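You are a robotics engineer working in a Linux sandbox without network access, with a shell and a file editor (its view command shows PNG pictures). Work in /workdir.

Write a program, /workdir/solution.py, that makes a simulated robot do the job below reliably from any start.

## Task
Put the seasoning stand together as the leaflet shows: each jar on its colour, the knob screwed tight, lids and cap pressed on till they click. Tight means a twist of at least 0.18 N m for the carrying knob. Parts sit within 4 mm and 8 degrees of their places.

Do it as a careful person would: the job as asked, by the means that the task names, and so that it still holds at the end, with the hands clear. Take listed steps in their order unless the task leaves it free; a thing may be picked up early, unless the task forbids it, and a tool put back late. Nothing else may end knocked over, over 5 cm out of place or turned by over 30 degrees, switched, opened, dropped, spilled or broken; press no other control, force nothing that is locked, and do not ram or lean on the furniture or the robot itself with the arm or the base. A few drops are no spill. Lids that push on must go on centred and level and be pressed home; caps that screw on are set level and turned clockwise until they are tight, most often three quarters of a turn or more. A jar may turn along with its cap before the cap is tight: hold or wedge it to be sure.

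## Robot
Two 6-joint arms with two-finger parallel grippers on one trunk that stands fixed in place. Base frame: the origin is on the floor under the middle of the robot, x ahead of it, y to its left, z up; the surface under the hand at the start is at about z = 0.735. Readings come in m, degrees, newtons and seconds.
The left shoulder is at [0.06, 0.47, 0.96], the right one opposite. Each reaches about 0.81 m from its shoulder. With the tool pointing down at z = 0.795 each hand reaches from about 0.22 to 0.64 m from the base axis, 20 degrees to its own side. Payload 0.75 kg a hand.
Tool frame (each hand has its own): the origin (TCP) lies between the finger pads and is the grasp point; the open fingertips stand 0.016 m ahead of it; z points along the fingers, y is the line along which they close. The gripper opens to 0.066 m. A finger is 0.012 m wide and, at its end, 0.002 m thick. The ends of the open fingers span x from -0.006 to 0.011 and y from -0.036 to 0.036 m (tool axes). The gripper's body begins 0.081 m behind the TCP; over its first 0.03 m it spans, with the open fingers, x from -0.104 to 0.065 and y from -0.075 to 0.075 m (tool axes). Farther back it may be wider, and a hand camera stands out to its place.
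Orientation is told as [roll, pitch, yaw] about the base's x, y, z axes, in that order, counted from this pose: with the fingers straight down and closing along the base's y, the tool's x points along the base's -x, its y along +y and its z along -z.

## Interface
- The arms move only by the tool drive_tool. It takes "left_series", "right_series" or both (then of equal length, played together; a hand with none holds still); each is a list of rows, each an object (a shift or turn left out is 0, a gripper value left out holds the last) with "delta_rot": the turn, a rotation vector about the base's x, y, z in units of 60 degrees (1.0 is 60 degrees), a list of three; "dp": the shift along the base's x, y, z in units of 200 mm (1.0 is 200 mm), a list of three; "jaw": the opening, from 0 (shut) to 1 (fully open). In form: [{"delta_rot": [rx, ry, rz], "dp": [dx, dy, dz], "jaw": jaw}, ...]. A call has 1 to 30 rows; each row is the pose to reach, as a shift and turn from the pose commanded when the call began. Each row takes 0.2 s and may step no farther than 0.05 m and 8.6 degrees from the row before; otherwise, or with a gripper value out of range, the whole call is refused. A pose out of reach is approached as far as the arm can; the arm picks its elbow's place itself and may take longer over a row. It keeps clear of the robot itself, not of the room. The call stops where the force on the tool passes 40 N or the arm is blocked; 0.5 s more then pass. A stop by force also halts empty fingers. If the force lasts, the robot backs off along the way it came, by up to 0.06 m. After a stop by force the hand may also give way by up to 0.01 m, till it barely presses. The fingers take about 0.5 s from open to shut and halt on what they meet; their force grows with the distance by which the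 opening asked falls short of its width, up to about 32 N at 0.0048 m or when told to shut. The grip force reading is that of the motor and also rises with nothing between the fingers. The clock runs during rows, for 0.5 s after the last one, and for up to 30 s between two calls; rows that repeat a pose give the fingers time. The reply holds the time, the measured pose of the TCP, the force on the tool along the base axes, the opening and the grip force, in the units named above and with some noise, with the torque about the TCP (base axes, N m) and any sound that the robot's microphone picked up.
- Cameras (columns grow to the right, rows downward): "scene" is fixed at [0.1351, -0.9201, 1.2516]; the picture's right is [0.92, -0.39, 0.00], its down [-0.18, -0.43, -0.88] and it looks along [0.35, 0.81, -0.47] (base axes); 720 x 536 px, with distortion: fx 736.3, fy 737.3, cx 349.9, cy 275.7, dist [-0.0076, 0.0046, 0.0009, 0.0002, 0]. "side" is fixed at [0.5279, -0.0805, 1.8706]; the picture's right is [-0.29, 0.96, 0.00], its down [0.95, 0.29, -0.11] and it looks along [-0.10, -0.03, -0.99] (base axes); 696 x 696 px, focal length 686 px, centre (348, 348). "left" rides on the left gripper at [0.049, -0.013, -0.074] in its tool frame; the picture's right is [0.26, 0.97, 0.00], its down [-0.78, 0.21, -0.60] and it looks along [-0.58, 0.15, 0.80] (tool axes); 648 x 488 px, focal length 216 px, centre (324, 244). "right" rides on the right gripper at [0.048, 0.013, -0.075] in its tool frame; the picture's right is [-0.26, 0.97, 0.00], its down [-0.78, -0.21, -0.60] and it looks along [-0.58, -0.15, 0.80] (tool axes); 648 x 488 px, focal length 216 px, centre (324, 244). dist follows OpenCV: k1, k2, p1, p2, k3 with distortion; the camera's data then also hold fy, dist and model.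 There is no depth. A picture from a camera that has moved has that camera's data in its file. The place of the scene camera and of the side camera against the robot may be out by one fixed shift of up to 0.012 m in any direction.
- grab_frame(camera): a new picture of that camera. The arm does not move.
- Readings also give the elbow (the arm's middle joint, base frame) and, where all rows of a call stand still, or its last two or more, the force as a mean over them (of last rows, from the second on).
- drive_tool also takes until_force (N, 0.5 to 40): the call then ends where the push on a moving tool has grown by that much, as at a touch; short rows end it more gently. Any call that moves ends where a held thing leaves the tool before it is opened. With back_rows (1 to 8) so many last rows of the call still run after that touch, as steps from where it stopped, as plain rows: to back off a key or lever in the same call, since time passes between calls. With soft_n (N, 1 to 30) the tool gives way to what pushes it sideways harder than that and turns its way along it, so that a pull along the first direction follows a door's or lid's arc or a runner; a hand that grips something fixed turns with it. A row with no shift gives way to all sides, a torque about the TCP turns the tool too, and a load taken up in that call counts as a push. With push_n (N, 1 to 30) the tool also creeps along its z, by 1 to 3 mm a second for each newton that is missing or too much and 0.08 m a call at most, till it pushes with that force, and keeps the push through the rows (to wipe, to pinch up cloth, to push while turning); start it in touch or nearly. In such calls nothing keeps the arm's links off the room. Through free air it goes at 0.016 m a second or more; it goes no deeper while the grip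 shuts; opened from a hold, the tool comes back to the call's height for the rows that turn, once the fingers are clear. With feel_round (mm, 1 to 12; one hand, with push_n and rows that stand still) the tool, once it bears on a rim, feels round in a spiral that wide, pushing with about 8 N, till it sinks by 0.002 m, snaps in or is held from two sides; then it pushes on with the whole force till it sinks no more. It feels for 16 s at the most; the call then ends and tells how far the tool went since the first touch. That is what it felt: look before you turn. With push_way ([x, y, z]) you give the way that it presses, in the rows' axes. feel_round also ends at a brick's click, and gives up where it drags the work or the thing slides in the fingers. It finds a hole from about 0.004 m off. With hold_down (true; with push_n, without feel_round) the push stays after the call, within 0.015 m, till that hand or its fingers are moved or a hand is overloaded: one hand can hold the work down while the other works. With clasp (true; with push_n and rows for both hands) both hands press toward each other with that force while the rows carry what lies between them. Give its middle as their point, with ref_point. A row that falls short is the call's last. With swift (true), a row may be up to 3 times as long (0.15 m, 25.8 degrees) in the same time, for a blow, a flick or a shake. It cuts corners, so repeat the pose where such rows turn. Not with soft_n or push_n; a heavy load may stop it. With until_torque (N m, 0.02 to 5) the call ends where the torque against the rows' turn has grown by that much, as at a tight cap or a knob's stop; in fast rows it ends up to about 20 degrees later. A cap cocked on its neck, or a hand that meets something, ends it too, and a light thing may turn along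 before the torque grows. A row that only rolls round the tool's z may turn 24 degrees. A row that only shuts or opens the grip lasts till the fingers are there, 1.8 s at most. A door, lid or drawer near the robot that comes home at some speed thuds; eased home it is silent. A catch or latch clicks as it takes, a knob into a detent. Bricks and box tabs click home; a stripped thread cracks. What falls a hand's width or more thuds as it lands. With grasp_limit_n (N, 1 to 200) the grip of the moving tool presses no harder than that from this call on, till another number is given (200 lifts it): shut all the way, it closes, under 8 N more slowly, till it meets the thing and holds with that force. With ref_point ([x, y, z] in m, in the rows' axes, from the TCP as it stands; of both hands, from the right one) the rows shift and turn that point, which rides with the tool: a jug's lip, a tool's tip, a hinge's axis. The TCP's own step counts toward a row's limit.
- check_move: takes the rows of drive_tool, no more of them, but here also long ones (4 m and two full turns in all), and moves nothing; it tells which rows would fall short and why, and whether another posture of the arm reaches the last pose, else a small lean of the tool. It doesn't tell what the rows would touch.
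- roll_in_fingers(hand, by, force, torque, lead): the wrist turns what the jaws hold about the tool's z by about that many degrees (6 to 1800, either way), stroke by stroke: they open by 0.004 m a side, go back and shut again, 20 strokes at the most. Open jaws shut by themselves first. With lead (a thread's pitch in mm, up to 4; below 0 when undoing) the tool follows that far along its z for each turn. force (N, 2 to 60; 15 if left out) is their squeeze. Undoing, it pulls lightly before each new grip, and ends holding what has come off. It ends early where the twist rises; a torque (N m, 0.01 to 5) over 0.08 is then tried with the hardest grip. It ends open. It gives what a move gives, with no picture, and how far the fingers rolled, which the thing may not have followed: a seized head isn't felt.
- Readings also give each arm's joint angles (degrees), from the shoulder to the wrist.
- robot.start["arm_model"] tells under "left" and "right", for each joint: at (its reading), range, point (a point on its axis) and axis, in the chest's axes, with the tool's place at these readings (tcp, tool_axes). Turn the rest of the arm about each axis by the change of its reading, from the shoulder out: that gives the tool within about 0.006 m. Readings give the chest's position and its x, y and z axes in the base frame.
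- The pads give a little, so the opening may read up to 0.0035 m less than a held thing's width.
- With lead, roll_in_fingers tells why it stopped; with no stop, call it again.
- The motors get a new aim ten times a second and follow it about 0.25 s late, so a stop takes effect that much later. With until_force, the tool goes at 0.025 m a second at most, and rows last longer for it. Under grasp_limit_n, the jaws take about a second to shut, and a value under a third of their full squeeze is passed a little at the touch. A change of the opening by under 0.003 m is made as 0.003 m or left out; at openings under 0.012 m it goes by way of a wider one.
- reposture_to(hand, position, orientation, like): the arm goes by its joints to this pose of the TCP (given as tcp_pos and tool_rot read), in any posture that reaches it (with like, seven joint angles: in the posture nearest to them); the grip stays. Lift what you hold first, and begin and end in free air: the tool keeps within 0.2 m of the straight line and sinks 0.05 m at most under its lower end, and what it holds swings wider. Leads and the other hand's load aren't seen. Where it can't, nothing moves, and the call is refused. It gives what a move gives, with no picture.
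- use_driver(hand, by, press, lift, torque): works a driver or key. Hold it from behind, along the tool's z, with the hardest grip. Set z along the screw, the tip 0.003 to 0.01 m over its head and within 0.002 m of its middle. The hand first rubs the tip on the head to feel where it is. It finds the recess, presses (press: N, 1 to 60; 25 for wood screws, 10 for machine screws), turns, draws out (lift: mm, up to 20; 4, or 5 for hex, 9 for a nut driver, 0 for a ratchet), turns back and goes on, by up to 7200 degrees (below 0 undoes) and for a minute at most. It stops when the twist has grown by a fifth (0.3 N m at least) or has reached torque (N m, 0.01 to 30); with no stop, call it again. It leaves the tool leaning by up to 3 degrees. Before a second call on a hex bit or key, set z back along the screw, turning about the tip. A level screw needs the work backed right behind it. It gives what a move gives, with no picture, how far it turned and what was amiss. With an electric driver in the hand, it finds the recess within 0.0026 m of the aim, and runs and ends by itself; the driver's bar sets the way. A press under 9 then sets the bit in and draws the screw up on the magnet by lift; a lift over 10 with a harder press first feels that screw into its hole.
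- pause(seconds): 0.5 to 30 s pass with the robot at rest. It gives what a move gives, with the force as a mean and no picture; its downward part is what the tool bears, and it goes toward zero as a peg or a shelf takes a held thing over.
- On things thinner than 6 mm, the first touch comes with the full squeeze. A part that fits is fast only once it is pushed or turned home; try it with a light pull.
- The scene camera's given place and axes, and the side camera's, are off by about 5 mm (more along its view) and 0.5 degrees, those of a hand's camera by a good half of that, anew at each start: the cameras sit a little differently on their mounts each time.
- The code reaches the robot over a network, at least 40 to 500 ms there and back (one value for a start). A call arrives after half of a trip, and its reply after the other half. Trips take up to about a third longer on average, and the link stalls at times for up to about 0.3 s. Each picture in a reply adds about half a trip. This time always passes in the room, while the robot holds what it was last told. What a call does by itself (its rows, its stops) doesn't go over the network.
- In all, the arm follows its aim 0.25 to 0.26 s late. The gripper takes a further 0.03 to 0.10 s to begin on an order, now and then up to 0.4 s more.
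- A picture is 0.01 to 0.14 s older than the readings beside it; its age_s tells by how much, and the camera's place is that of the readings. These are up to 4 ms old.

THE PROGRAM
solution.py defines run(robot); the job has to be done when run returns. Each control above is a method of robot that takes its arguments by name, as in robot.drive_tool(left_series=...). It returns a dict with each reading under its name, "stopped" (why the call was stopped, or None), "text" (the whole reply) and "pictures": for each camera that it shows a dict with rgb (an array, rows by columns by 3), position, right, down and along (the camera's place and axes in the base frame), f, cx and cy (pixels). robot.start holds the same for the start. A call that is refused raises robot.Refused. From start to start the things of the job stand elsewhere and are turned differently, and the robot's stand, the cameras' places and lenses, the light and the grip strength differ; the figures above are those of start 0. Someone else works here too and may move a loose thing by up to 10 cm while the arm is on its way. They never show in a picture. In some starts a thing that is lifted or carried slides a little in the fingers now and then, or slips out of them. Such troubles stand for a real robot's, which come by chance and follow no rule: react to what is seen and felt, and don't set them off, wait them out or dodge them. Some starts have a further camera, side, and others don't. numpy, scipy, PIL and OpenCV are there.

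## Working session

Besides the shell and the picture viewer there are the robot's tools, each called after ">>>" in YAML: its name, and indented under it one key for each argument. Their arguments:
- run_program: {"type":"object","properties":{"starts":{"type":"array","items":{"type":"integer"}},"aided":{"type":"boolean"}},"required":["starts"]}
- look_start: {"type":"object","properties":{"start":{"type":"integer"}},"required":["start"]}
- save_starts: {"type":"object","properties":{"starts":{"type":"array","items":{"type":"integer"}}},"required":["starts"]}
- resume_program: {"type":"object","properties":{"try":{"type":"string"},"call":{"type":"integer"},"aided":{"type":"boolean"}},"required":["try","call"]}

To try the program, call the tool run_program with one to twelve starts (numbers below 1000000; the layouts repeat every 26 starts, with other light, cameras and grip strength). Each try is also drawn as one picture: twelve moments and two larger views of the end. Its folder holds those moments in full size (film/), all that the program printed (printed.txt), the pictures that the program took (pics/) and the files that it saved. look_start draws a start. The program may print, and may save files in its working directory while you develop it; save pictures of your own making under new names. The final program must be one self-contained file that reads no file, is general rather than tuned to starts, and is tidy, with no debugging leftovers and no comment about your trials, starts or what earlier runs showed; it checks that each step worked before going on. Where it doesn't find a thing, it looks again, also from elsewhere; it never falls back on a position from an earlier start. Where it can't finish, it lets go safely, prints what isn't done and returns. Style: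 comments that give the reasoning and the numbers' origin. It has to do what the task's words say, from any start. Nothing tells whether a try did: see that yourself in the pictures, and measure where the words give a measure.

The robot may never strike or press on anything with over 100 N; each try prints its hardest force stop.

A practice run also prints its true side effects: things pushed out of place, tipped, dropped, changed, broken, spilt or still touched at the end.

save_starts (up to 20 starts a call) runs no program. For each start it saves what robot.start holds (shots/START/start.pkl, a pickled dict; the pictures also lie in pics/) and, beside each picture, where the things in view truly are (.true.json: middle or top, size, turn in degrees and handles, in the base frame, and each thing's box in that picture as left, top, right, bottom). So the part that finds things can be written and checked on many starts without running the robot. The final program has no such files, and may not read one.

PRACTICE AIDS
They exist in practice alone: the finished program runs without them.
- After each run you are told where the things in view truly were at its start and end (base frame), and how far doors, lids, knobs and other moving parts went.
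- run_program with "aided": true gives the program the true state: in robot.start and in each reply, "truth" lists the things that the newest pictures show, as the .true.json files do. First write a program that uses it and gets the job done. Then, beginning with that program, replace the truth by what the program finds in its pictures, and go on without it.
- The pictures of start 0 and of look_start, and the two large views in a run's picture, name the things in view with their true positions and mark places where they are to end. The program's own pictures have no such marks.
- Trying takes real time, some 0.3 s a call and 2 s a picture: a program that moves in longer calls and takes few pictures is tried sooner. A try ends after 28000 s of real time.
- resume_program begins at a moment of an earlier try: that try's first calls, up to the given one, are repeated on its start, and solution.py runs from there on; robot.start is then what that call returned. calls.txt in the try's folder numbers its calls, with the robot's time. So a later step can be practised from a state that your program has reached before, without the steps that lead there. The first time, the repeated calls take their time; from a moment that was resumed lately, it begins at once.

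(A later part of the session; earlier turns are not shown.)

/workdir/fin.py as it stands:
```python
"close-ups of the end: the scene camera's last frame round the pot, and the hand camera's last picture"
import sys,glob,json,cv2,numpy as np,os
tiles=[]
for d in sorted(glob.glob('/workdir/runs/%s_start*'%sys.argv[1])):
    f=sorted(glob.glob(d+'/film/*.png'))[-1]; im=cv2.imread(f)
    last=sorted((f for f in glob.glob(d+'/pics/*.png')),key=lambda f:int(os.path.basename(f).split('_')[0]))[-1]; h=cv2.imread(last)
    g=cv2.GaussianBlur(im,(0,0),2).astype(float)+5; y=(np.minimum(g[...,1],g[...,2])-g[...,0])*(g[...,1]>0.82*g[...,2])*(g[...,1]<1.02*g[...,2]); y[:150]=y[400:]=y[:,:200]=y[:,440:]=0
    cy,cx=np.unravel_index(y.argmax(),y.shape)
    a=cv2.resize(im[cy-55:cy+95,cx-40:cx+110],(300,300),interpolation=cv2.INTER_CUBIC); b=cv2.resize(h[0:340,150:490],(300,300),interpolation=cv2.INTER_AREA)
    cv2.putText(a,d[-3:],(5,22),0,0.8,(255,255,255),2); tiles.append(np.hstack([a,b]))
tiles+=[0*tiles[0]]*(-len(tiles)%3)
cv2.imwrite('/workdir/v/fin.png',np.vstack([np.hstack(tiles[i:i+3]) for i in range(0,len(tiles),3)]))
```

View /workdir/v/b.png

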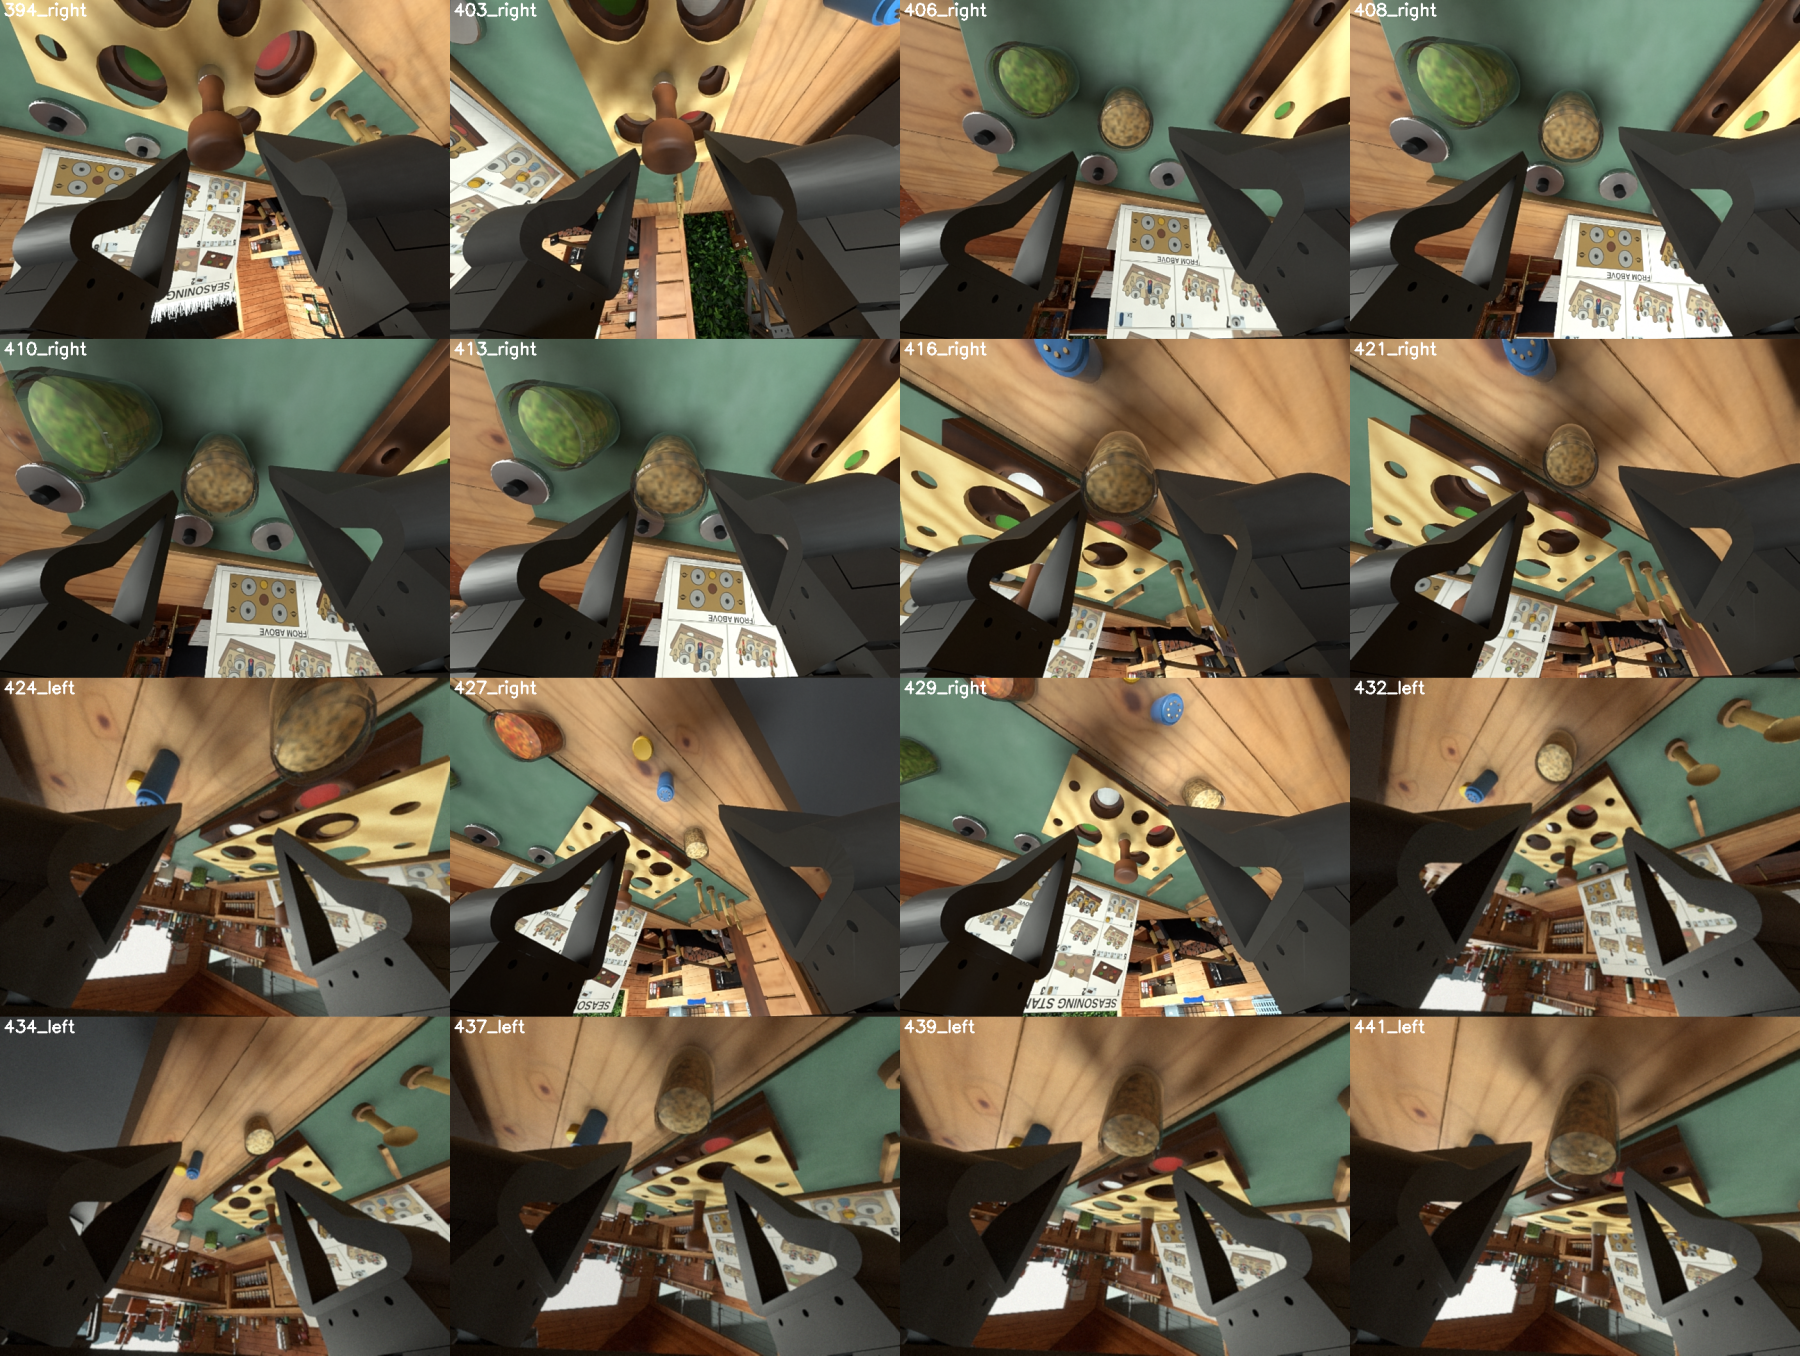

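View /workdir/v/a.png

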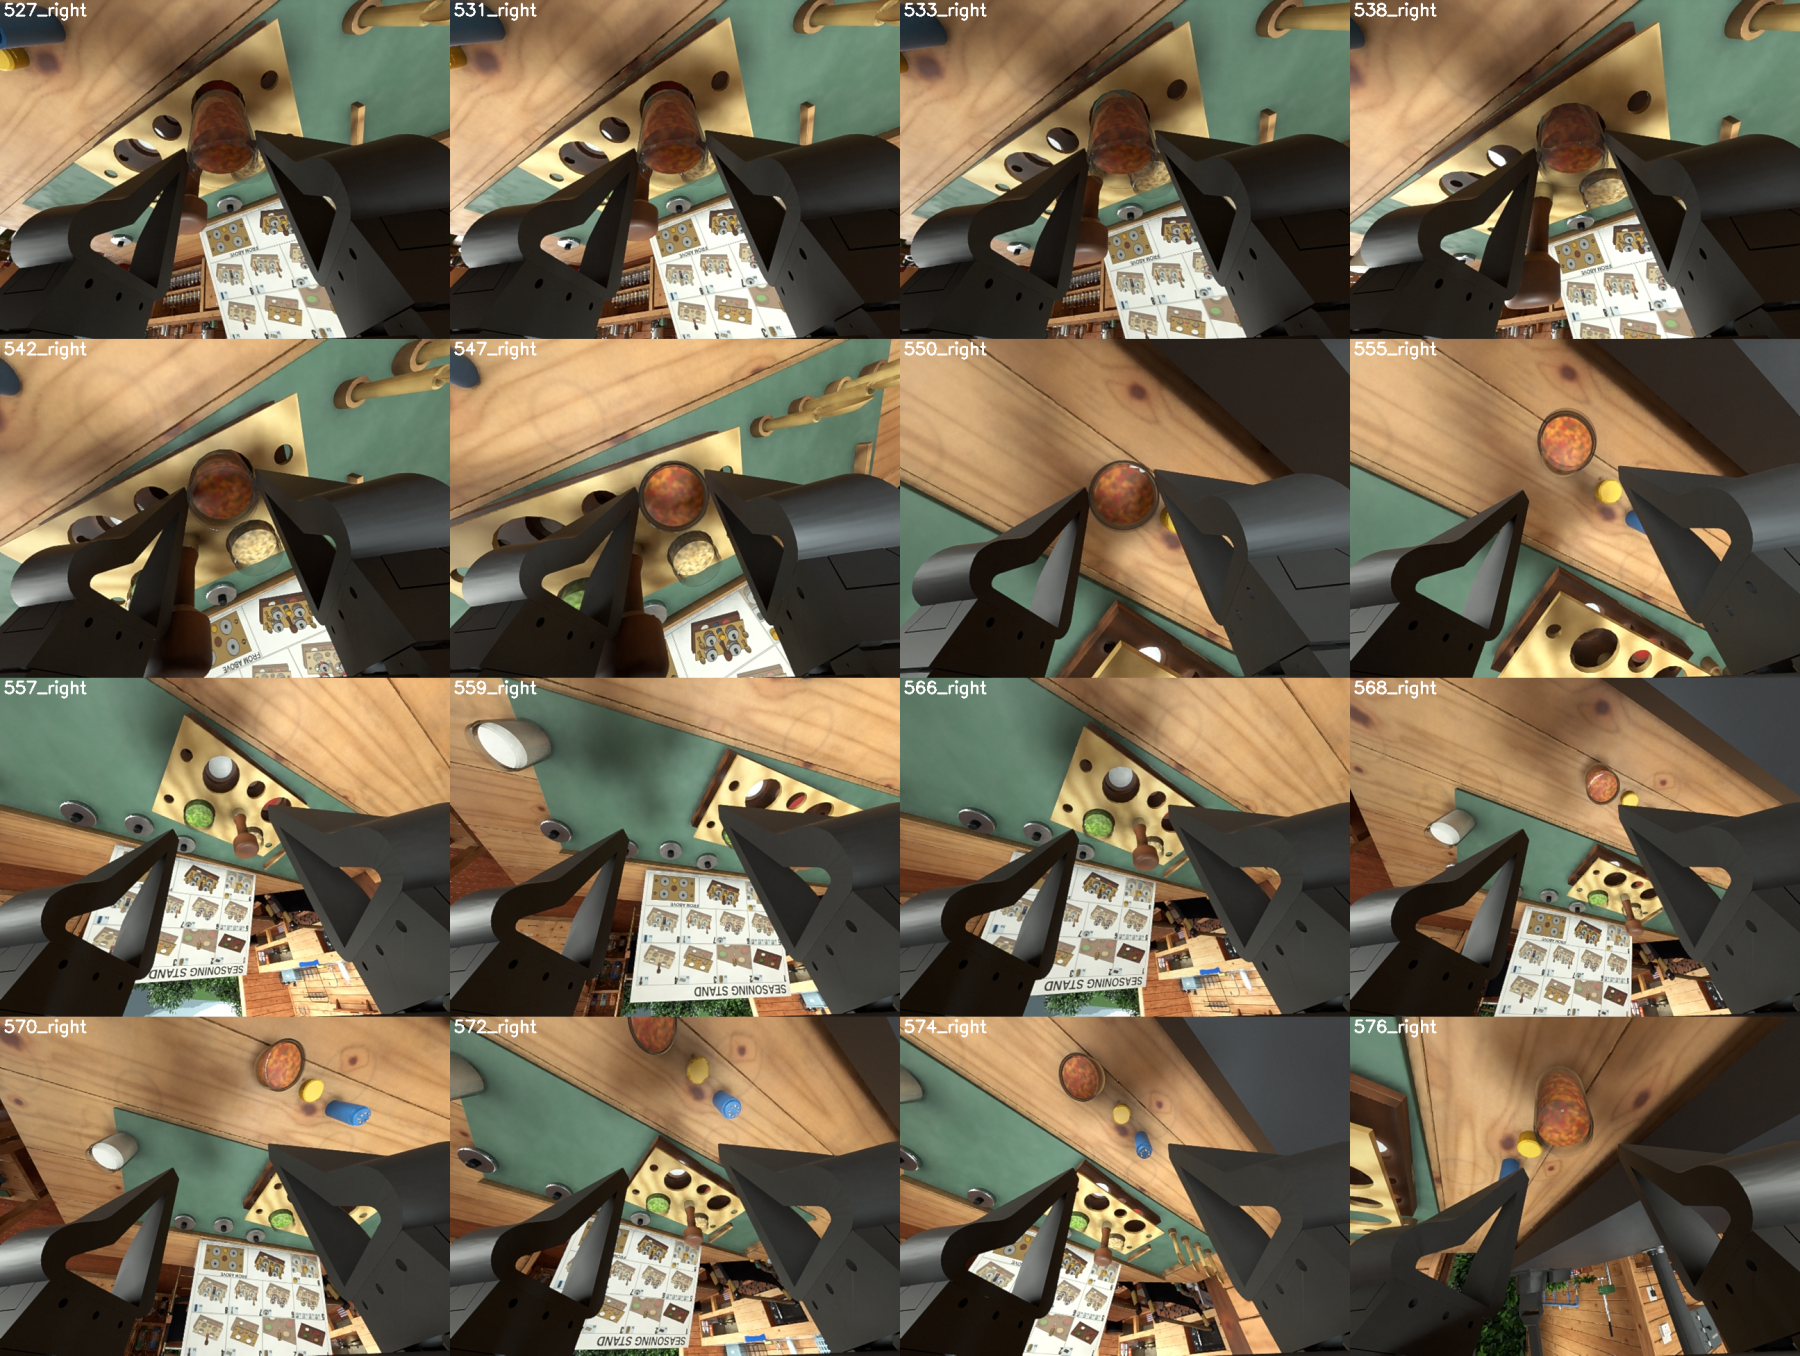

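>>> run_program:
  starts: [260,261,262,263,264,265,266,267,268,269,272,273]
  aided: false

```text
start 260: the program ran to its end; ended at 1366 s after 949 calls; force stops 0; side effects: none; picture: runs/029_start260/film.png
truly, at the start (base frame, m): bamboo spacer middle [0.375, -0.25, 0.745], turned -82.0 degrees; bamboo guard plate middle [0.595, 0.229, 0.763], turned -90.0 degrees; chilli jar middle [0.419, -0.31, 0.78], turned -52.0 degrees; sugar jar middle [0.405, -0.473, 0.78], turned 106.0 degrees; peanut jar middle [0.528, -0.311, 0.78], turned -90.0 degrees; pickle jar middle [0.524, -0.414, 0.78], turned -74.0 degrees; bamboo spoon middle [0.445, 0.319, 0.796], turned -90.0 degrees; bamboo spoon middle [0.445, 0.259, 0.796], turned -90.0 degrees; bamboo spoon middle [0.445, 0.199, 0.796], turned -90.0 degrees; bamboo spoon middle [0.445, 0.139, 0.796], turned -90.0 degrees; toothpick pot middle [0.61, 0.044, 0.78], turned -162.0 degrees; carrying knob middle [0.51, -0.231, 0.79], turned -90.0 degrees; jar lid middle [0.602, -0.13, 0.757], turned -179.0 degrees; jar lid middle [0.648, -0.24, 0.757], turned -89.0 degrees; jar lid middle [0.625, -0.311, 0.757], turned -90.0 degrees; jar lid middle [0.643, -0.468, 0.757], turned -154.0 degrees
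truly, at the end (base frame, m): bamboo spacer middle [0.476, -0.058, 0.78], turned 51.0 degrees; bamboo guard plate middle [0.476, -0.059, 0.797], turned -91.0 degrees; chilli jar middle [0.442, -0.002, 0.79], turned -64.0 degrees; sugar jar middle [0.441, -0.114, 0.79], turned 148.0 degrees; peanut jar middle [0.511, -0.002, 0.79], turned -54.0 degrees; pickle jar middle [0.51, -0.115, 0.79], turned -4.0 degrees; bamboo spoon middle [0.511, 0.05, 0.806], turned -90.0 degrees; bamboo spoon middle [0.442, 0.051, 0.807], turned -90.0 degrees; bamboo spoon middle [0.44, -0.165, 0.806], turned -90.0 degrees; bamboo spoon middle [0.51, -0.167, 0.806], turned -90.0 degrees; toothpick pot middle [0.43, -0.058, 0.79], turned 123.0 degrees; carrying knob middle [0.475, -0.058, 0.845], turned -90.0 degrees; jar lid middle [0.511, -0.002, 0.83], turned -112.0 degrees; jar lid middle [0.441, -0.114, 0.83], turned -61.0 degrees; jar lid middle [0.442, -0.002, 0.83], turned -55.0 degrees; jar lid middle [0.51, -0.115, 0.83], turned -115.0 degrees
Setback: the spoon 4 doesn't reach its place as it is held now
The stand is put together.

start 261: the program ran to its end; ended at 1280 s after 982 calls; force stops 0; side effects: none; picture: runs/029_start261/film.png
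truly, at the start (base frame, m): bamboo spacer middle [0.362, -0.197, 0.75], turned -116.0 degrees; bamboo guard plate middle [0.595, 0.229, 0.763], turned -90.0 degrees; chilli jar middle [0.364, -0.262, 0.77], turned 75.0 degrees; sugar jar middle [0.443, -0.444, 0.78], turned -144.0 degrees; peanut jar middle [0.528, -0.311, 0.78], turned -90.0 degrees; pickle jar middle [0.543, -0.403, 0.78], turned -154.0 degrees; bamboo spoon middle [0.445, 0.319, 0.796], turned -90.0 degrees; bamboo spoon middle [0.445, 0.259, 0.796], turned -90.0 degrees; bamboo spoon middle [0.445, 0.199, 0.796], turned -90.0 degrees; bamboo spoon middle [0.445, 0.139, 0.796], turned -90.0 degrees; toothpick pot middle [0.66, 0.057, 0.78], turned -99.0 degrees; carrying knob middle [0.51, -0.231, 0.79], turned -90.0 degrees; jar lid middle [0.643, -0.126, 0.757], turned 10.0 degrees; jar lid middle [0.624, -0.234, 0.757], turned -157.0 degrees; jar lid middle [0.625, -0.311, 0.757], turned -90.0 degrees; jar lid middle [0.634, -0.454, 0.757], turned -115.0 degrees
truly, at the end (base frame, m): bamboo spacer middle [0.479, -0.06, 0.78], turned -153.0 degrees; bamboo guard plate middle [0.479, -0.06, 0.797], turned -91.0 degrees; chilli jar middle [0.444, -0.004, 0.79], turned 83.0 degrees; sugar jar middle [0.443, -0.116, 0.79], turned -102.0 degrees; peanut jar middle [0.513, -0.005, 0.79], turned -39.0 degrees; pickle jar middle [0.512, -0.117, 0.79], turned -98.0 degrees; bamboo spoon middle [0.443, 0.048, 0.806], turned -90.0 degrees; bamboo spoon middle [0.514, 0.048, 0.806], turned -90.0 degrees; bamboo spoon middle [0.443, -0.169, 0.806], turned -90.0 degrees; bamboo spoon middle [0.514, -0.168, 0.806], turned -89.0 degrees; toothpick pot middle [0.434, -0.06, 0.79], turned -169.0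 degrees; carrying knob middle [0.478, -0.06, 0.845], turned -83.0 degrees; jar lid middle [0.443, -0.116, 0.83], turned 22.0 degrees; jar lid middle [0.444, -0.004, 0.83], turned -123.0 degrees; jar lid middle [0.512, -0.117, 0.83], turned -64.0 degrees; jar lid middle [0.513, -0.005, 0.83], turned -29.0 degrees
The stand is put together.

start 262: the program ran to its end; ended at 1675 s after 891 calls; force stops 1, the hardest at 40 N; side effects: none; picture: runs/029_start262/film.png
truly, at the start (base frame, m): bamboo spacer middle [0.377, -0.146, 0.75], turned 29.0 degrees; bamboo guard plate middle [0.595, 0.329, 0.763], turned -90.0 degrees; chilli jar middle [0.422, -0.211, 0.78], turned -21.0 degrees; sugar jar middle [0.33, -0.338, 0.76], turned -95.0 degrees; peanut jar middle [0.553, -0.197, 0.78], turned 160.0 degrees; pickle jar middle [0.539, -0.332, 0.78], turned -161.0 degrees; bamboo spoon middle [0.445, 0.419, 0.796], turned -90.0 degrees; bamboo spoon middle [0.445, 0.359, 0.796], turned -90.0 degrees; bamboo spoon middle [0.445, 0.299, 0.796], turned -90.0 degrees; bamboo spoon middle [0.445, 0.239, 0.796], turned -90.0 degrees; toothpick pot middle [0.597, 0.09, 0.78], turned -74.0 degrees; carrying knob middle [0.51, -0.131, 0.79], turned -90.0 degrees; jar lid middle [0.602, -0.038, 0.757], turned -176.0 degrees; jar lid middle [0.625, -0.121, 0.757], turned -90.0 degrees; jar lid middle [0.625, -0.211, 0.757], turned -90.0 degrees; jar lid middle [0.623, -0.364, 0.757], turned -136.0 degrees
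truly, at the end (base frame, m): bamboo spacer middle [0.474, 0.054, 0.78], turned 95.0 degrees; bamboo guard plate middle [0.475, 0.054, 0.797], turned -92.0 degrees; chilli jar middle [0.44, 0.11, 0.79], turned 18.0 degrees; sugar jar middle [0.438, -0.002, 0.79], turned 143.0 degrees; peanut jar middle [0.509, 0.11, 0.79], turned 174.0 degrees; pickle jar middle [0.507, -0.004, 0.79], turned -115.0 degrees; bamboo spoon middle [0.507, -0.056, 0.806], turned -91.0 degrees; bamboo spoon middle [0.437, -0.052, 0.806], turned -94.0 degrees; bamboo spoon middle [0.442, 0.163, 0.806], turned -92.0 degrees; bamboo spoon middle [0.512, 0.162, 0.806], turned -92.0 degrees; toothpick pot middle [0.429, 0.054, 0.79], turned -145.0 degrees; carrying knob middle [0.474, 0.054, 0.845], turned -77.0 degrees; jar lid middle [0.509, 0.11, 0.83], turned -107.0 degrees; jar lid middle [0.44, 0.11, 0.83], turned -75.0 degrees; jar lid middle [0.438, -0.002, 0.83], turned -71.0 degrees; jar lid middle [0.507, -0.004, 0.83], turned -102.0 degrees
The stand is put together.

start 263: the program ran to its end; ended at 1192 s after 884 calls; force stops 0; side effects: none; picture: runs/029_start263/film.png
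truly, at the start (base frame, m): bamboo spacer middle [0.539, -0.298, 0.76], turned 65.0 degrees; bamboo guard plate middle [0.595, 0.229, 0.763], turned -90.0 degrees; chilli jar middle [0.455, -0.276, 0.78], turned -16.0 degrees; sugar jar middle [0.454, -0.459, 0.78], turned -159.0 degrees; peanut jar middle [0.356, -0.207, 0.77], turned -116.0 degrees; pickle jar middle [0.528, -0.401, 0.78], turned -90.0 degrees; bamboo spoon middle [0.445, 0.319, 0.796], turned -90.0 degrees; bamboo spoon middle [0.445, 0.259, 0.796], turned -90.0 degrees; bamboo spoon middle [0.445, 0.199, 0.796], turned -90.0 degrees; bamboo spoon middle [0.445, 0.139, 0.796], turned -90.0 degrees; toothpick pot middle [0.613, -0.036, 0.78], turned -72.0 degrees; carrying knob middle [0.55, -0.235, 0.76], turned -166.0 degrees; jar lid middle [0.618, -0.142, 0.757], turned 28.0 degrees; jar lid middle [0.625, -0.221, 0.757], turned -90.0 degrees; jar lid middle [0.649, -0.312, 0.757], turned 0.0 degrees; jar lid middle [0.612, -0.446, 0.757], turned -150.0 degrees
truly, at the end (base frame, m): bamboo spacer middle [0.475, -0.058, 0.78], turned 92.0 degrees; bamboo guard plate middle [0.475, -0.059, 0.797], turned -91.0 degrees; chilli jar middle [0.44, -0.003, 0.79], turned -62.0 degrees; sugar jar middle [0.439, -0.115, 0.79], turned -124.0 degrees; peanut jar middle [0.511, -0.004, 0.79], turned -96.0 degrees; pickle jar middle [0.509, -0.116, 0.79], turned -6.0 degrees; bamboo spoon middle [0.44, 0.051, 0.807], turned -90.0 degrees; bamboo spoon middle [0.51, 0.05, 0.806], turned -90.0 degrees; bamboo spoon middle [0.439, -0.166, 0.806], turned -91.0 degrees; bamboo spoon middle [0.508, -0.167, 0.806], turned -90.0 degrees; toothpick pot middle [0.429, -0.059, 0.79], turned 146.0 degrees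; carrying knob middle [0.474, -0.059, 0.845], turned 117.0 degrees; jar lid middle [0.439, -0.115, 0.83], turned 41.0 degrees; jar lid middle [0.44, -0.003, 0.83], turned -72.0 degrees; jar lid middle [0.509, -0.116, 0.83], turned 15.0 degrees; jar lid middle [0.511, -0.004, 0.83], turned -174.0 degrees
Setback: the peanut jar isn't seen where it was
The stand is put together.

start 264: the program ran to its end; ended at 1322 s after 918 calls; force stops 0; side effects: none; picture: runs/029_start264/film.png
truly, at the start (base frame, m): bamboo spacer middle [0.368, -0.231, 0.745], turned 86.0 degrees; bamboo guard plate middle [0.595, 0.229, 0.763], turned -90.0 degrees; chilli jar middle [0.399, -0.332, 0.78], turned 104.0 degrees; sugar jar middle [0.446, -0.543, 0.76], turned 179.0 degrees; peanut jar middle [0.53, -0.335, 0.78], turned -3.0 degrees; pickle jar middle [0.562, -0.431, 0.78], turned -77.0 degrees; bamboo spoon middle [0.445, 0.319, 0.796], turned -90.0 degrees; bamboo spoon middle [0.445, 0.259, 0.796], turned -90.0 degrees; bamboo spoon middle [0.445, 0.199, 0.796], turned -90.0 degrees; bamboo spoon middle [0.445, 0.139, 0.796], turned -90.0 degrees; toothpick pot middle [0.581, -0.035, 0.78], turned 74.0 degrees; carrying knob middle [0.51, -0.231, 0.79], turned -90.0 degrees; jar lid middle [0.625, -0.131, 0.757], turned -90.0 degrees; jar lid middle [0.615, -0.23, 0.757], turned 17.0 degrees; jar lid middle [0.631, -0.32, 0.757], turned -36.0 degrees; jar lid middle [0.644, -0.441, 0.757], turned 175.0 degrees
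truly, at the end (base frame, m): bamboo spacer middle [0.481, -0.064, 0.78], turned -40.0 degrees; bamboo guard plate middle [0.481, -0.063, 0.797], turned -90.0 degrees; chilli jar middle [0.444, -0.009, 0.79], turned 78.0 degrees; sugar jar middle [0.444, -0.12, 0.79], turned 171.0 degrees; peanut jar middle [0.516, -0.009, 0.79], turned 52.0 degrees; pickle jar middle [0.515, -0.12, 0.79], turned 0.0 degrees; bamboo spoon middle [0.516, 0.043, 0.806], turned -90.0 degrees; bamboo spoon middle [0.446, 0.045, 0.806], turned -91.0 degrees; bamboo spoon middle [0.444, -0.173, 0.806], turned -90.0 degrees; bamboo spoon middle [0.516, -0.173, 0.806], turned -90.0 degrees; toothpick pot middle [0.435, -0.063, 0.79], turned 63.0 degrees; carrying knob middle [0.48, -0.064, 0.845], turned -88.0 degrees; jar lid middle [0.444, -0.12, 0.83], turned -84.0 degrees; jar lid middle [0.515, -0.12, 0.83], turned 35.0 degrees; jar lid middle [0.444, -0.009, 0.83], turned -4.0 degrees; jar lid middle [0.516, -0.009, 0.83], turned -140.0 degrees
Setback: the peanut jar slipped out of the fingers
The stand is put together.

start 265: the program ran to its end; ended at 1339 s after 923 calls; force stops 0; side effects: none; picture: runs/029_start265/film.png
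truly, at the start (base frame, m): bamboo spacer middle [0.491, -0.22, 0.76], turned 40.0 degrees; bamboo guard plate middle [0.595, 0.229, 0.763], turned -90.0 degrees; chilli jar middle [0.343, -0.257, 0.77], turned -78.0 degrees; sugar jar middle [0.405, -0.436, 0.78], turned 107.0 degrees; peanut jar middle [0.543, -0.326, 0.78], turned -34.0 degrees; pickle jar middle [0.522, -0.428, 0.78], turned -86.0 degrees; bamboo spoon middle [0.445, 0.319, 0.796], turned -90.0 degrees; bamboo spoon middle [0.445, 0.259, 0.796], turned -90.0 degrees; bamboo spoon middle [0.445, 0.199, 0.796], turned -90.0 degrees; bamboo spoon middle [0.445, 0.139, 0.796], turned -90.0 degrees; toothpick pot middle [0.702, 0.152, 0.77], turned 177.0 degrees; carrying knob middle [0.559, -0.225, 0.76], turned 128.0 degrees; jar lid middle [0.625, -0.131, 0.757], turned -90.0 degrees; jar lid middle [0.625, -0.221, 0.757], turned -90.0 degrees; jar lid middle [0.625, -0.311, 0.757], turned -90.0 degrees; jar lid middle [0.642, -0.449, 0.757], turned -21.0 degrees
truly, at the end (base frame, m): bamboo spacer middle [0.478, -0.056, 0.78], turned 67.0 degrees; bamboo guard plate middle [0.478, -0.057, 0.797], turned -89.0 degrees; chilli jar middle [0.442, 0.0, 0.79], turned -79.0 degrees; sugar jar middle [0.444, -0.114, 0.79], turned 139.0 degrees; peanut jar middle [0.512, 0.001, 0.79], turned 19.0 degrees; pickle jar middle [0.513, -0.112, 0.79], turned -12.0 degrees; bamboo spoon middle [0.509, 0.053, 0.806], turned -89.0 degrees; bamboo spoon middle [0.439, 0.05, 0.806], turned -89.0 degrees; bamboo spoon middle [0.446, -0.165, 0.806], turned -88.0 degrees; bamboo spoon middle [0.515, -0.163, 0.806], turned -88.0 degrees; toothpick pot middle [0.432, -0.058, 0.79], turned 78.0 degrees;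 carrying knob middle [0.477, -0.056, 0.845], turned 158.0 degrees; jar lid middle [0.444, -0.114, 0.83], turned -76.0 degrees; jar lid middle [0.442, 0.0, 0.83], turned -56.0 degrees; jar lid middle [0.513, -0.112, 0.83], turned -60.0 degrees; jar lid middle [0.512, 0.001, 0.83], turned 57.0 degrees
The stand is put together.

start 266: the program ran to its end; ended at 1559 s after 973 calls; force stops 0; side effects: none; picture: runs/029_start266/film.png
truly, at the start (base frame, m): bamboo spacer middle [0.509, -0.352, 0.76], turned -95.0 degrees; bamboo guard plate middle [0.595, 0.229, 0.763], turned -90.0 degrees; chilli jar middle [0.435, -0.377, 0.78], turned 170.0 degrees; sugar jar middle [0.453, -0.464, 0.78], turned 170.0 degrees; peanut jar middle [0.325, -0.217, 0.76], turned 80.0 degrees; pickle jar middle [0.532, -0.454, 0.78], turned 177.0 degrees; bamboo spoon middle [0.445, 0.319, 0.796], turned -90.0 degrees; bamboo spoon middle [0.445, 0.259, 0.796], turned -90.0 degrees; bamboo spoon middle [0.445, 0.199, 0.796], turned -90.0 degrees; bamboo spoon middle [0.445, 0.139, 0.796], turned -90.0 degrees; toothpick pot middle [0.66, 0.013, 0.78], turned 114.0 degrees; carrying knob middle [0.53, -0.242, 0.76], turned -136.0 degrees; jar lid middle [0.625, -0.131, 0.757], turned -90.0 degrees; jar lid middle [0.625, -0.221, 0.757], turned -90.0 degrees; jar lid middle [0.62, -0.481, 0.756], turned -71.0 degrees; jar lid middle [0.644, -0.398, 0.757], turned 7.0 degrees
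truly, at the end (base frame, m): bamboo spacer middle [0.48, -0.057, 0.78], turned -69.0 degrees; bamboo guard plate middle [0.48, -0.056, 0.797], turned -90.0 degrees; chilli jar middle [0.443, -0.002, 0.79], turned -143.0 degrees; sugar jar middle [0.443, -0.114, 0.79], turned -123.0 degrees; peanut jar middle [0.513, 0.0, 0.79], turned 165.0 degrees; pickle jar middle [0.513, -0.113, 0.79], turned -111.0 degrees; bamboo spoon middle [0.443, 0.052, 0.806], turned -90.0 degrees; bamboo spoon middle [0.513, 0.052, 0.807], turned -90.0 degrees; bamboo spoon middle [0.444, -0.166, 0.806], turned -89.0 degrees; bamboo spoon middle [0.514, -0.165, 0.806], turned -89.0 degrees; toothpick pot middle [0.434, -0.056, 0.79], turned -29.0 degrees; carrying knob middle [0.479, -0.057, 0.845], turned 120.0 degrees; jar lid middle [0.443, -0.114, 0.83], turned -82.0 degrees; jar lid middle [0.443, -0.002, 0.83], turned -75.0 degrees; jar lid middle [0.513, 0.0, 0.83], turned -13.0 degrees; jar lid middle [0.513, -0.113, 0.83], turned 36.0 degrees
Setback: the pot has been moved
Setback: the sugar jar slipped out of the fingers
The stand is put together.

start 267: the program ran to its end; ended at 1214 s after 838 calls; force stops 0; side effects: none; picture: runs/029_start267/film.png
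truly, at the start (base frame, m): bamboo spacer middle [0.342, -0.016, 0.75], turned 13.0 degrees; bamboo guard plate middle [0.595, 0.429, 0.763], turned -90.0 degrees; chilli jar middle [0.45, -0.128, 0.78], turned -33.0 degrees; sugar jar middle [0.448, -0.304, 0.774], turned -59.0 degrees; peanut jar middle [0.528, -0.111, 0.78], turned -90.0 degrees; pickle jar middle [0.528, -0.201, 0.78], turned -90.0 degrees; bamboo spoon middle [0.445, 0.519, 0.796], turned -90.0 degrees; bamboo spoon middle [0.445, 0.459, 0.796], turned -90.0 degrees; bamboo spoon middle [0.445, 0.399, 0.796], turned -90.0 degrees; bamboo spoon middle [0.445, 0.339, 0.796], turned -90.0 degrees; toothpick pot middle [0.607, 0.191, 0.78], turned 175.0 degrees; carrying knob middle [0.51, -0.031, 0.79], turned -90.0 degrees; jar lid middle [0.605, 0.128, 0.757], turned 64.0 degrees; jar lid middle [0.596, -0.033, 0.757], turned -6.0 degrees; jar lid middle [0.625, -0.111, 0.757], turned -90.0 degrees; jar lid middle [0.617, -0.221, 0.757], turned -122.0 degrees
truly, at the end (base frame, m): bamboo spacer middle [0.479, 0.137, 0.78], turned 31.0 degrees; bamboo guard plate middle [0.48, 0.136, 0.797], turned -88.0 degrees; chilli jar middle [0.443, 0.193, 0.79], turned 2.0 degrees; sugar jar middle [0.445, 0.079, 0.79], turned 55.0 degrees; peanut jar middle [0.514, 0.194, 0.79], turned -100.0 degrees; pickle jar middle [0.516, 0.083, 0.79], turned 5.0 degrees; bamboo spoon middle [0.517, 0.031, 0.806], turned -88.0 degrees; bamboo spoon middle [0.439, 0.245, 0.806], turned -88.0 degrees; bamboo spoon middle [0.509, 0.247, 0.806], turned -88.0 degrees; bamboo spoon middle [0.448, 0.027, 0.806], turned -88.0 degrees; toothpick pot middle [0.433, 0.137, 0.79], turned -155.0 degrees; carrying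 knob middle [0.479, 0.137, 0.845], turned -90.0 degrees; jar lid middle [0.514, 0.194, 0.83], turned 73.0 degrees; jar lid middle [0.516, 0.083, 0.83], turned 14.0 degrees; jar lid middle [0.445, 0.079, 0.83], turned -65.0 degrees; jar lid middle [0.443, 0.193, 0.83], turned -68.0 degrees
Setback: the peanut jar isn't seen where it was
The stand is put together.

start 268: the program ran to its end; ended at 1298 s after 908 calls; force stops 0; side effects: none; picture: runs/029_start268/film.png
truly, at the start (base frame, m): bamboo spacer middle [0.448, -0.234, 0.76], turned -4.0 degrees; bamboo guard plate middle [0.595, 0.229, 0.763], turned -90.0 degrees; chilli jar middle [0.44, -0.311, 0.78], turned -90.0 degrees; sugar jar middle [0.425, -0.444, 0.78], turned 5.0 degrees; peanut jar middle [0.326, -0.224, 0.76], turned -96.0 degrees; pickle jar middle [0.523, -0.341, 0.78], turned -163.0 degrees; bamboo spoon middle [0.445, 0.319, 0.796], turned -90.0 degrees; bamboo spoon middle [0.445, 0.259, 0.796], turned -90.0 degrees; bamboo spoon middle [0.445, 0.199, 0.796], turned -90.0 degrees; bamboo spoon middle [0.445, 0.139, 0.796], turned -90.0 degrees; toothpick pot middle [0.643, 0.025, 0.78], turned -2.0 degrees; carrying knob middle [0.51, -0.231, 0.79], turned -90.0 degrees; jar lid middle [0.625, -0.131, 0.757], turned -90.0 degrees; jar lid middle [0.625, -0.221, 0.757], turned -90.0 degrees; jar lid middle [0.621, -0.334, 0.757], turned -3.0 degrees; jar lid middle [0.587, -0.448, 0.757], turned -81.0 degrees
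truly, at the end (base frame, m): bamboo spacer middle [0.476, -0.057, 0.78], turned 34.0 degrees; bamboo guard plate middle [0.476, -0.056, 0.797], turned -93.0 degrees; chilli jar middle [0.444, 0.001, 0.79], turned -137.0 degrees; sugar jar middle [0.44, -0.111, 0.79], turned 50.0 degrees; peanut jar middle [0.515, -0.004, 0.79], turned -60.0 degrees; pickle jar middle [0.508, -0.116, 0.79], turned -101.0 degrees; bamboo spoon middle [0.446, 0.053, 0.806], turned -92.0 degrees; bamboo spoon middle [0.516, 0.05, 0.806], turned -93.0 degrees; bamboo spoon middle [0.507, -0.166, 0.806], turned -93.0 degrees; bamboo spoon middle [0.437, -0.162, 0.806], turned -93.0 degrees; toothpick pot middle [0.431, -0.055, 0.79], turned -147.0 degrees; carrying knob middle [0.476, -0.057, 0.845], turned -83.0 degrees; jar lid middle [0.44, -0.111, 0.83], turned -76.0 degrees; jar lid middle [0.444, 0.001, 0.83], turned -76.0 degrees; jar lid middle [0.508, -0.116, 0.83], turned 19.0 degrees; jar lid middle [0.515, -0.004, 0.83], turned -24.0 degrees
The stand is put together.

start 269: the program ran to its end; ended at 1218 s after 887 calls; force stops 0; side effects: none; picture: runs/029_start269/film.png
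truly, at the start (base frame, m): bamboo spacer middle [0.411, -0.256, 0.76], turned -168.0 degrees; bamboo guard plate middle [0.595, 0.179, 0.763], turned -90.0 degrees; chilli jar middle [0.344, -0.332, 0.77], turned 110.0 degrees; sugar jar middle [0.474, -0.591, 0.76], turned -3.0 degrees; peanut jar middle [0.528, -0.361, 0.78], turned -90.0 degrees; pickle jar middle [0.528, -0.451, 0.78], turned -90.0 degrees; bamboo spoon middle [0.445, 0.269, 0.796], turned -90.0 degrees; bamboo spoon middle [0.445, 0.209, 0.796], turned -90.0 degrees; bamboo spoon middle [0.445, 0.149, 0.796], turned -90.0 degrees; bamboo spoon middle [0.445, 0.089, 0.796], turned -90.0 degrees; toothpick pot middle [0.656, 0.017, 0.78], turned 145.0 degrees; carrying knob middle [0.51, -0.281, 0.79], turned -90.0 degrees; jar lid middle [0.625, -0.181, 0.757], turned -90.0 degrees; jar lid middle [0.649, -0.261, 0.757], turned 43.0 degrees; jar lid middle [0.608, -0.35, 0.757], turned -170.0 degrees; jar lid middle [0.622, -0.492, 0.757], turned -73.0 degrees
truly, at the end (base frame, m): bamboo spacer middle [0.481, -0.107, 0.78], turned -163.0 degrees; bamboo guard plate middle [0.481, -0.106, 0.797], turned -90.0 degrees; chilli jar middle [0.446, -0.051, 0.79], turned 62.0 degrees; sugar jar middle [0.444, -0.163, 0.79], turned 41.0 degrees; peanut jar middle [0.515, -0.051, 0.79], turned -66.0 degrees; pickle jar middle [0.516, -0.163, 0.79], turned -8.0 degrees; bamboo spoon middle [0.516, 0.001, 0.806], turned -91.0 degrees; bamboo spoon middle [0.445, 0.002, 0.806], turned -91.0 degrees; bamboo spoon middle [0.444, -0.215, 0.806], turned -90.0 degrees; bamboo spoon middle [0.514, -0.216, 0.806], turned -90.0 degrees; toothpick pot middle [0.435, -0.107, 0.79], turned 41.0 degrees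; carrying knob middle [0.48, -0.107, 0.845], turned -87.0 degrees; jar lid middle [0.444, -0.163, 0.83], turned -85.0 degrees; jar lid middle [0.446, -0.051, 0.83], turned 77.0 degrees; jar lid middle [0.516, -0.163, 0.83], turned -150.0 degrees; jar lid middle [0.515, -0.051, 0.83], turned -31.0 degrees
The stand is put together.

start 272: the program ran to its end; ended at 1390 s after 980 calls; force stops 0; side effects: none; picture: runs/029_start272/film.png
truly, at the start (base frame, m): bamboo spacer middle [0.487, -0.224, 0.76], turned 2.0 degrees; bamboo guard plate middle [0.595, 0.229, 0.763], turned -90.0 degrees; chilli jar middle [0.337, -0.267, 0.76], turned -87.0 degrees; sugar jar middle [0.432, -0.432, 0.78], turned -145.0 degrees; peanut jar middle [0.528, -0.311, 0.78], turned -90.0 degrees; pickle jar middle [0.535, -0.393, 0.78], turned 85.0 degrees; bamboo spoon middle [0.445, 0.319, 0.796], turned -90.0 degrees; bamboo spoon middle [0.445, 0.259, 0.796], turned -90.0 degrees; bamboo spoon middle [0.445, 0.199, 0.796], turned -90.0 degrees; bamboo spoon middle [0.445, 0.139, 0.796], turned -90.0 degrees; toothpick pot middle [0.628, 0.04, 0.78], turned -53.0 degrees; carrying knob middle [0.554, -0.223, 0.76], turned -127.0 degrees; jar lid middle [0.625, -0.131, 0.757], turned -90.0 degrees; jar lid middle [0.625, -0.221, 0.757], turned -90.0 degrees; jar lid middle [0.625, -0.311, 0.757], turned -90.0 degrees; jar lid middle [0.619, -0.447, 0.757], turned -138.0 degrees
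truly, at the end (base frame, m): bamboo spacer middle [0.48, -0.059, 0.78], turned 24.0 degrees; bamboo guard plate middle [0.48, -0.06, 0.797], turned -91.0 degrees; chilli jar middle [0.444, -0.004, 0.79], turned 94.0 degrees; sugar jar middle [0.445, -0.116, 0.79], turned -104.0 degrees; peanut jar middle [0.514, -0.002, 0.79], turned -26.0 degrees; pickle jar middle [0.514, -0.116, 0.79], turned 152.0 degrees; bamboo spoon middle [0.445, 0.049, 0.806], turned -90.0 degrees; bamboo spoon middle [0.516, 0.049, 0.806], turned -91.0 degrees; bamboo spoon middle [0.443, -0.167, 0.806], turned -91.0 degrees; bamboo spoon middle [0.513, -0.168, 0.806], turned -90.0 degrees; toothpick pot middle [0.434, -0.058, 0.79], turned 161.0 degrees; carrying knob middle [0.479, -0.059, 0.845], turned 138.0 degrees; jar lid middle [0.445, -0.116, 0.83], turned -79.0 degrees; jar lid middle [0.444, -0.004, 0.83], turned -64.0 degrees; jar lid middle [0.514, -0.116, 0.83], turned -72.0 degrees; jar lid middle [0.514, -0.002, 0.83], turned -129.0 degrees
Setback: the lid 4 isn't seen where it was
The stand is put together.

start 273: the program ran to its end; ended at 1343 s after 833 calls; force stops 0; side effects: none; picture: runs/029_start273/film.png
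truly, at the start (base frame, m): bamboo spacer middle [0.394, -0.273, 0.75], turned 110.0 degrees; bamboo guard plate middle [0.645, 0.179, 0.763], turned -90.0 degrees; chilli jar middle [0.494, -0.394, 0.78], turned 175.0 degrees; sugar jar middle [0.452, -0.519, 0.78], turned 35.0 degrees; peanut jar middle [0.578, -0.361, 0.78], turned -90.0 degrees; pickle jar middle [0.564, -0.441, 0.78], turned -17.0 degrees; bamboo spoon middle [0.495, 0.269, 0.796], turned -90.0 degrees; bamboo spoon middle [0.495, 0.209, 0.796], turned -90.0 degrees; bamboo spoon middle [0.495, 0.149, 0.796], turned -90.0 degrees; bamboo spoon middle [0.495, 0.089, 0.796], turned -90.0 degrees; toothpick pot middle [0.665, -0.043, 0.78], turned -105.0 degrees; carrying knob middle [0.582, -0.283, 0.76], turned 11.0 degrees; jar lid middle [0.675, -0.181, 0.757], turned -90.0 degrees; jar lid middle [0.675, -0.271, 0.757], turned -90.0 degrees; jar lid middle [0.681, -0.386, 0.757], turned -63.0 degrees; jar lid middle [0.644, -0.532, 0.756], turned -16.0 degrees
truly, at the end (base frame, m): bamboo spacer middle [0.53, -0.106, 0.78], turned 95.0 degrees; bamboo guard plate middle [0.53, -0.106, 0.797], turned -91.0 degrees; chilli jar middle [0.494, -0.051, 0.79], turned 176.0 degrees; sugar jar middle [0.494, -0.163, 0.79], turned 85.0 degrees; peanut jar middle [0.564, -0.05, 0.79], turned 10.0 degrees; pickle jar middle [0.564, -0.164, 0.79], turned 56.0 degrees; bamboo spoon middle [0.564, 0.002, 0.806], turned -93.0 degrees; bamboo spoon middle [0.494, 0.002, 0.806], turned -91.0 degrees; bamboo spoon middle [0.495, -0.215, 0.806], turned -89.0 degrees; bamboo spoon middle [0.564, -0.215, 0.806], turned -88.0 degrees; toothpick pot middle [0.484, -0.106, 0.79], turned 77.0 degrees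; carrying knob middle [0.529, -0.107, 0.845], turned 150.0 degrees; jar lid middle [0.494, -0.163, 0.83], turned -88.0 degrees; jar lid middle [0.494, -0.051, 0.83], turned -63.0 degrees; jar lid middle [0.564, -0.164, 0.83], turned -31.0 degrees; jar lid middle [0.564, -0.05, 0.83], turned 40.0 degrees
Setback: the knob slipped out of the fingers
The stand is put together.
```

```bash
cd /workdir; md5sum solution.py final_028.py runs/029_start273/solution.py; python fin.py 029; for d in runs/028_start* runs/029_start*; do grep -H Setback $d/printed.txt | sed 's#runs/##; s#/printed.txt##'; done; grep -vE "^[0-9]+ [0-9.]+ s (drive_tool|grab_frame)$" runs/029_start262/calls.txt | head; cat runs/02[89]_start*/printed.txt | grep -c "The stand is put together"
```

```text
8c21093f167c46ae9acabfb3b2401f5a  solution.py
8c21093f167c46ae9acabfb3b2401f5a  final_028.py
8c21093f167c46ae9acabfb3b2401f5a  runs/029_start273/solution.py
028_start248:Setback: the peanut jar isn't seen where it was
028_start248:Setback: the peanut jar slipped out of the fingers
028_start251:Setback: the lid 1 isn't seen where it was
028_start252:Setback: the cap isn't seen where it was
028_start255:Setback: the plate slipped out of the fingers
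028_start258:Setback: the spacer has been moved
028_start258:Setback: the peanut jar isn't seen where it was
028_start258:Setback: the base isn't seen where it was
028_start258:Setback: the chilli jar isn't seen where it was
029_start260:Setback: the spoon 4 doesn't reach its place as it is held now
029_start263:Setback: the peanut jar isn't seen where it was
029_start264:Setback: the peanut jar slipped out of the fingers
029_start266:Setback: the pot has been moved
029_start266:Setback: the sugar jar slipped out of the fingers
029_start267:Setback: the peanut jar isn't seen where it was
029_start272:Setback: the lid 4 isn't seen where it was
029_start273:Setback: the knob slipped out of the fingers
24
```

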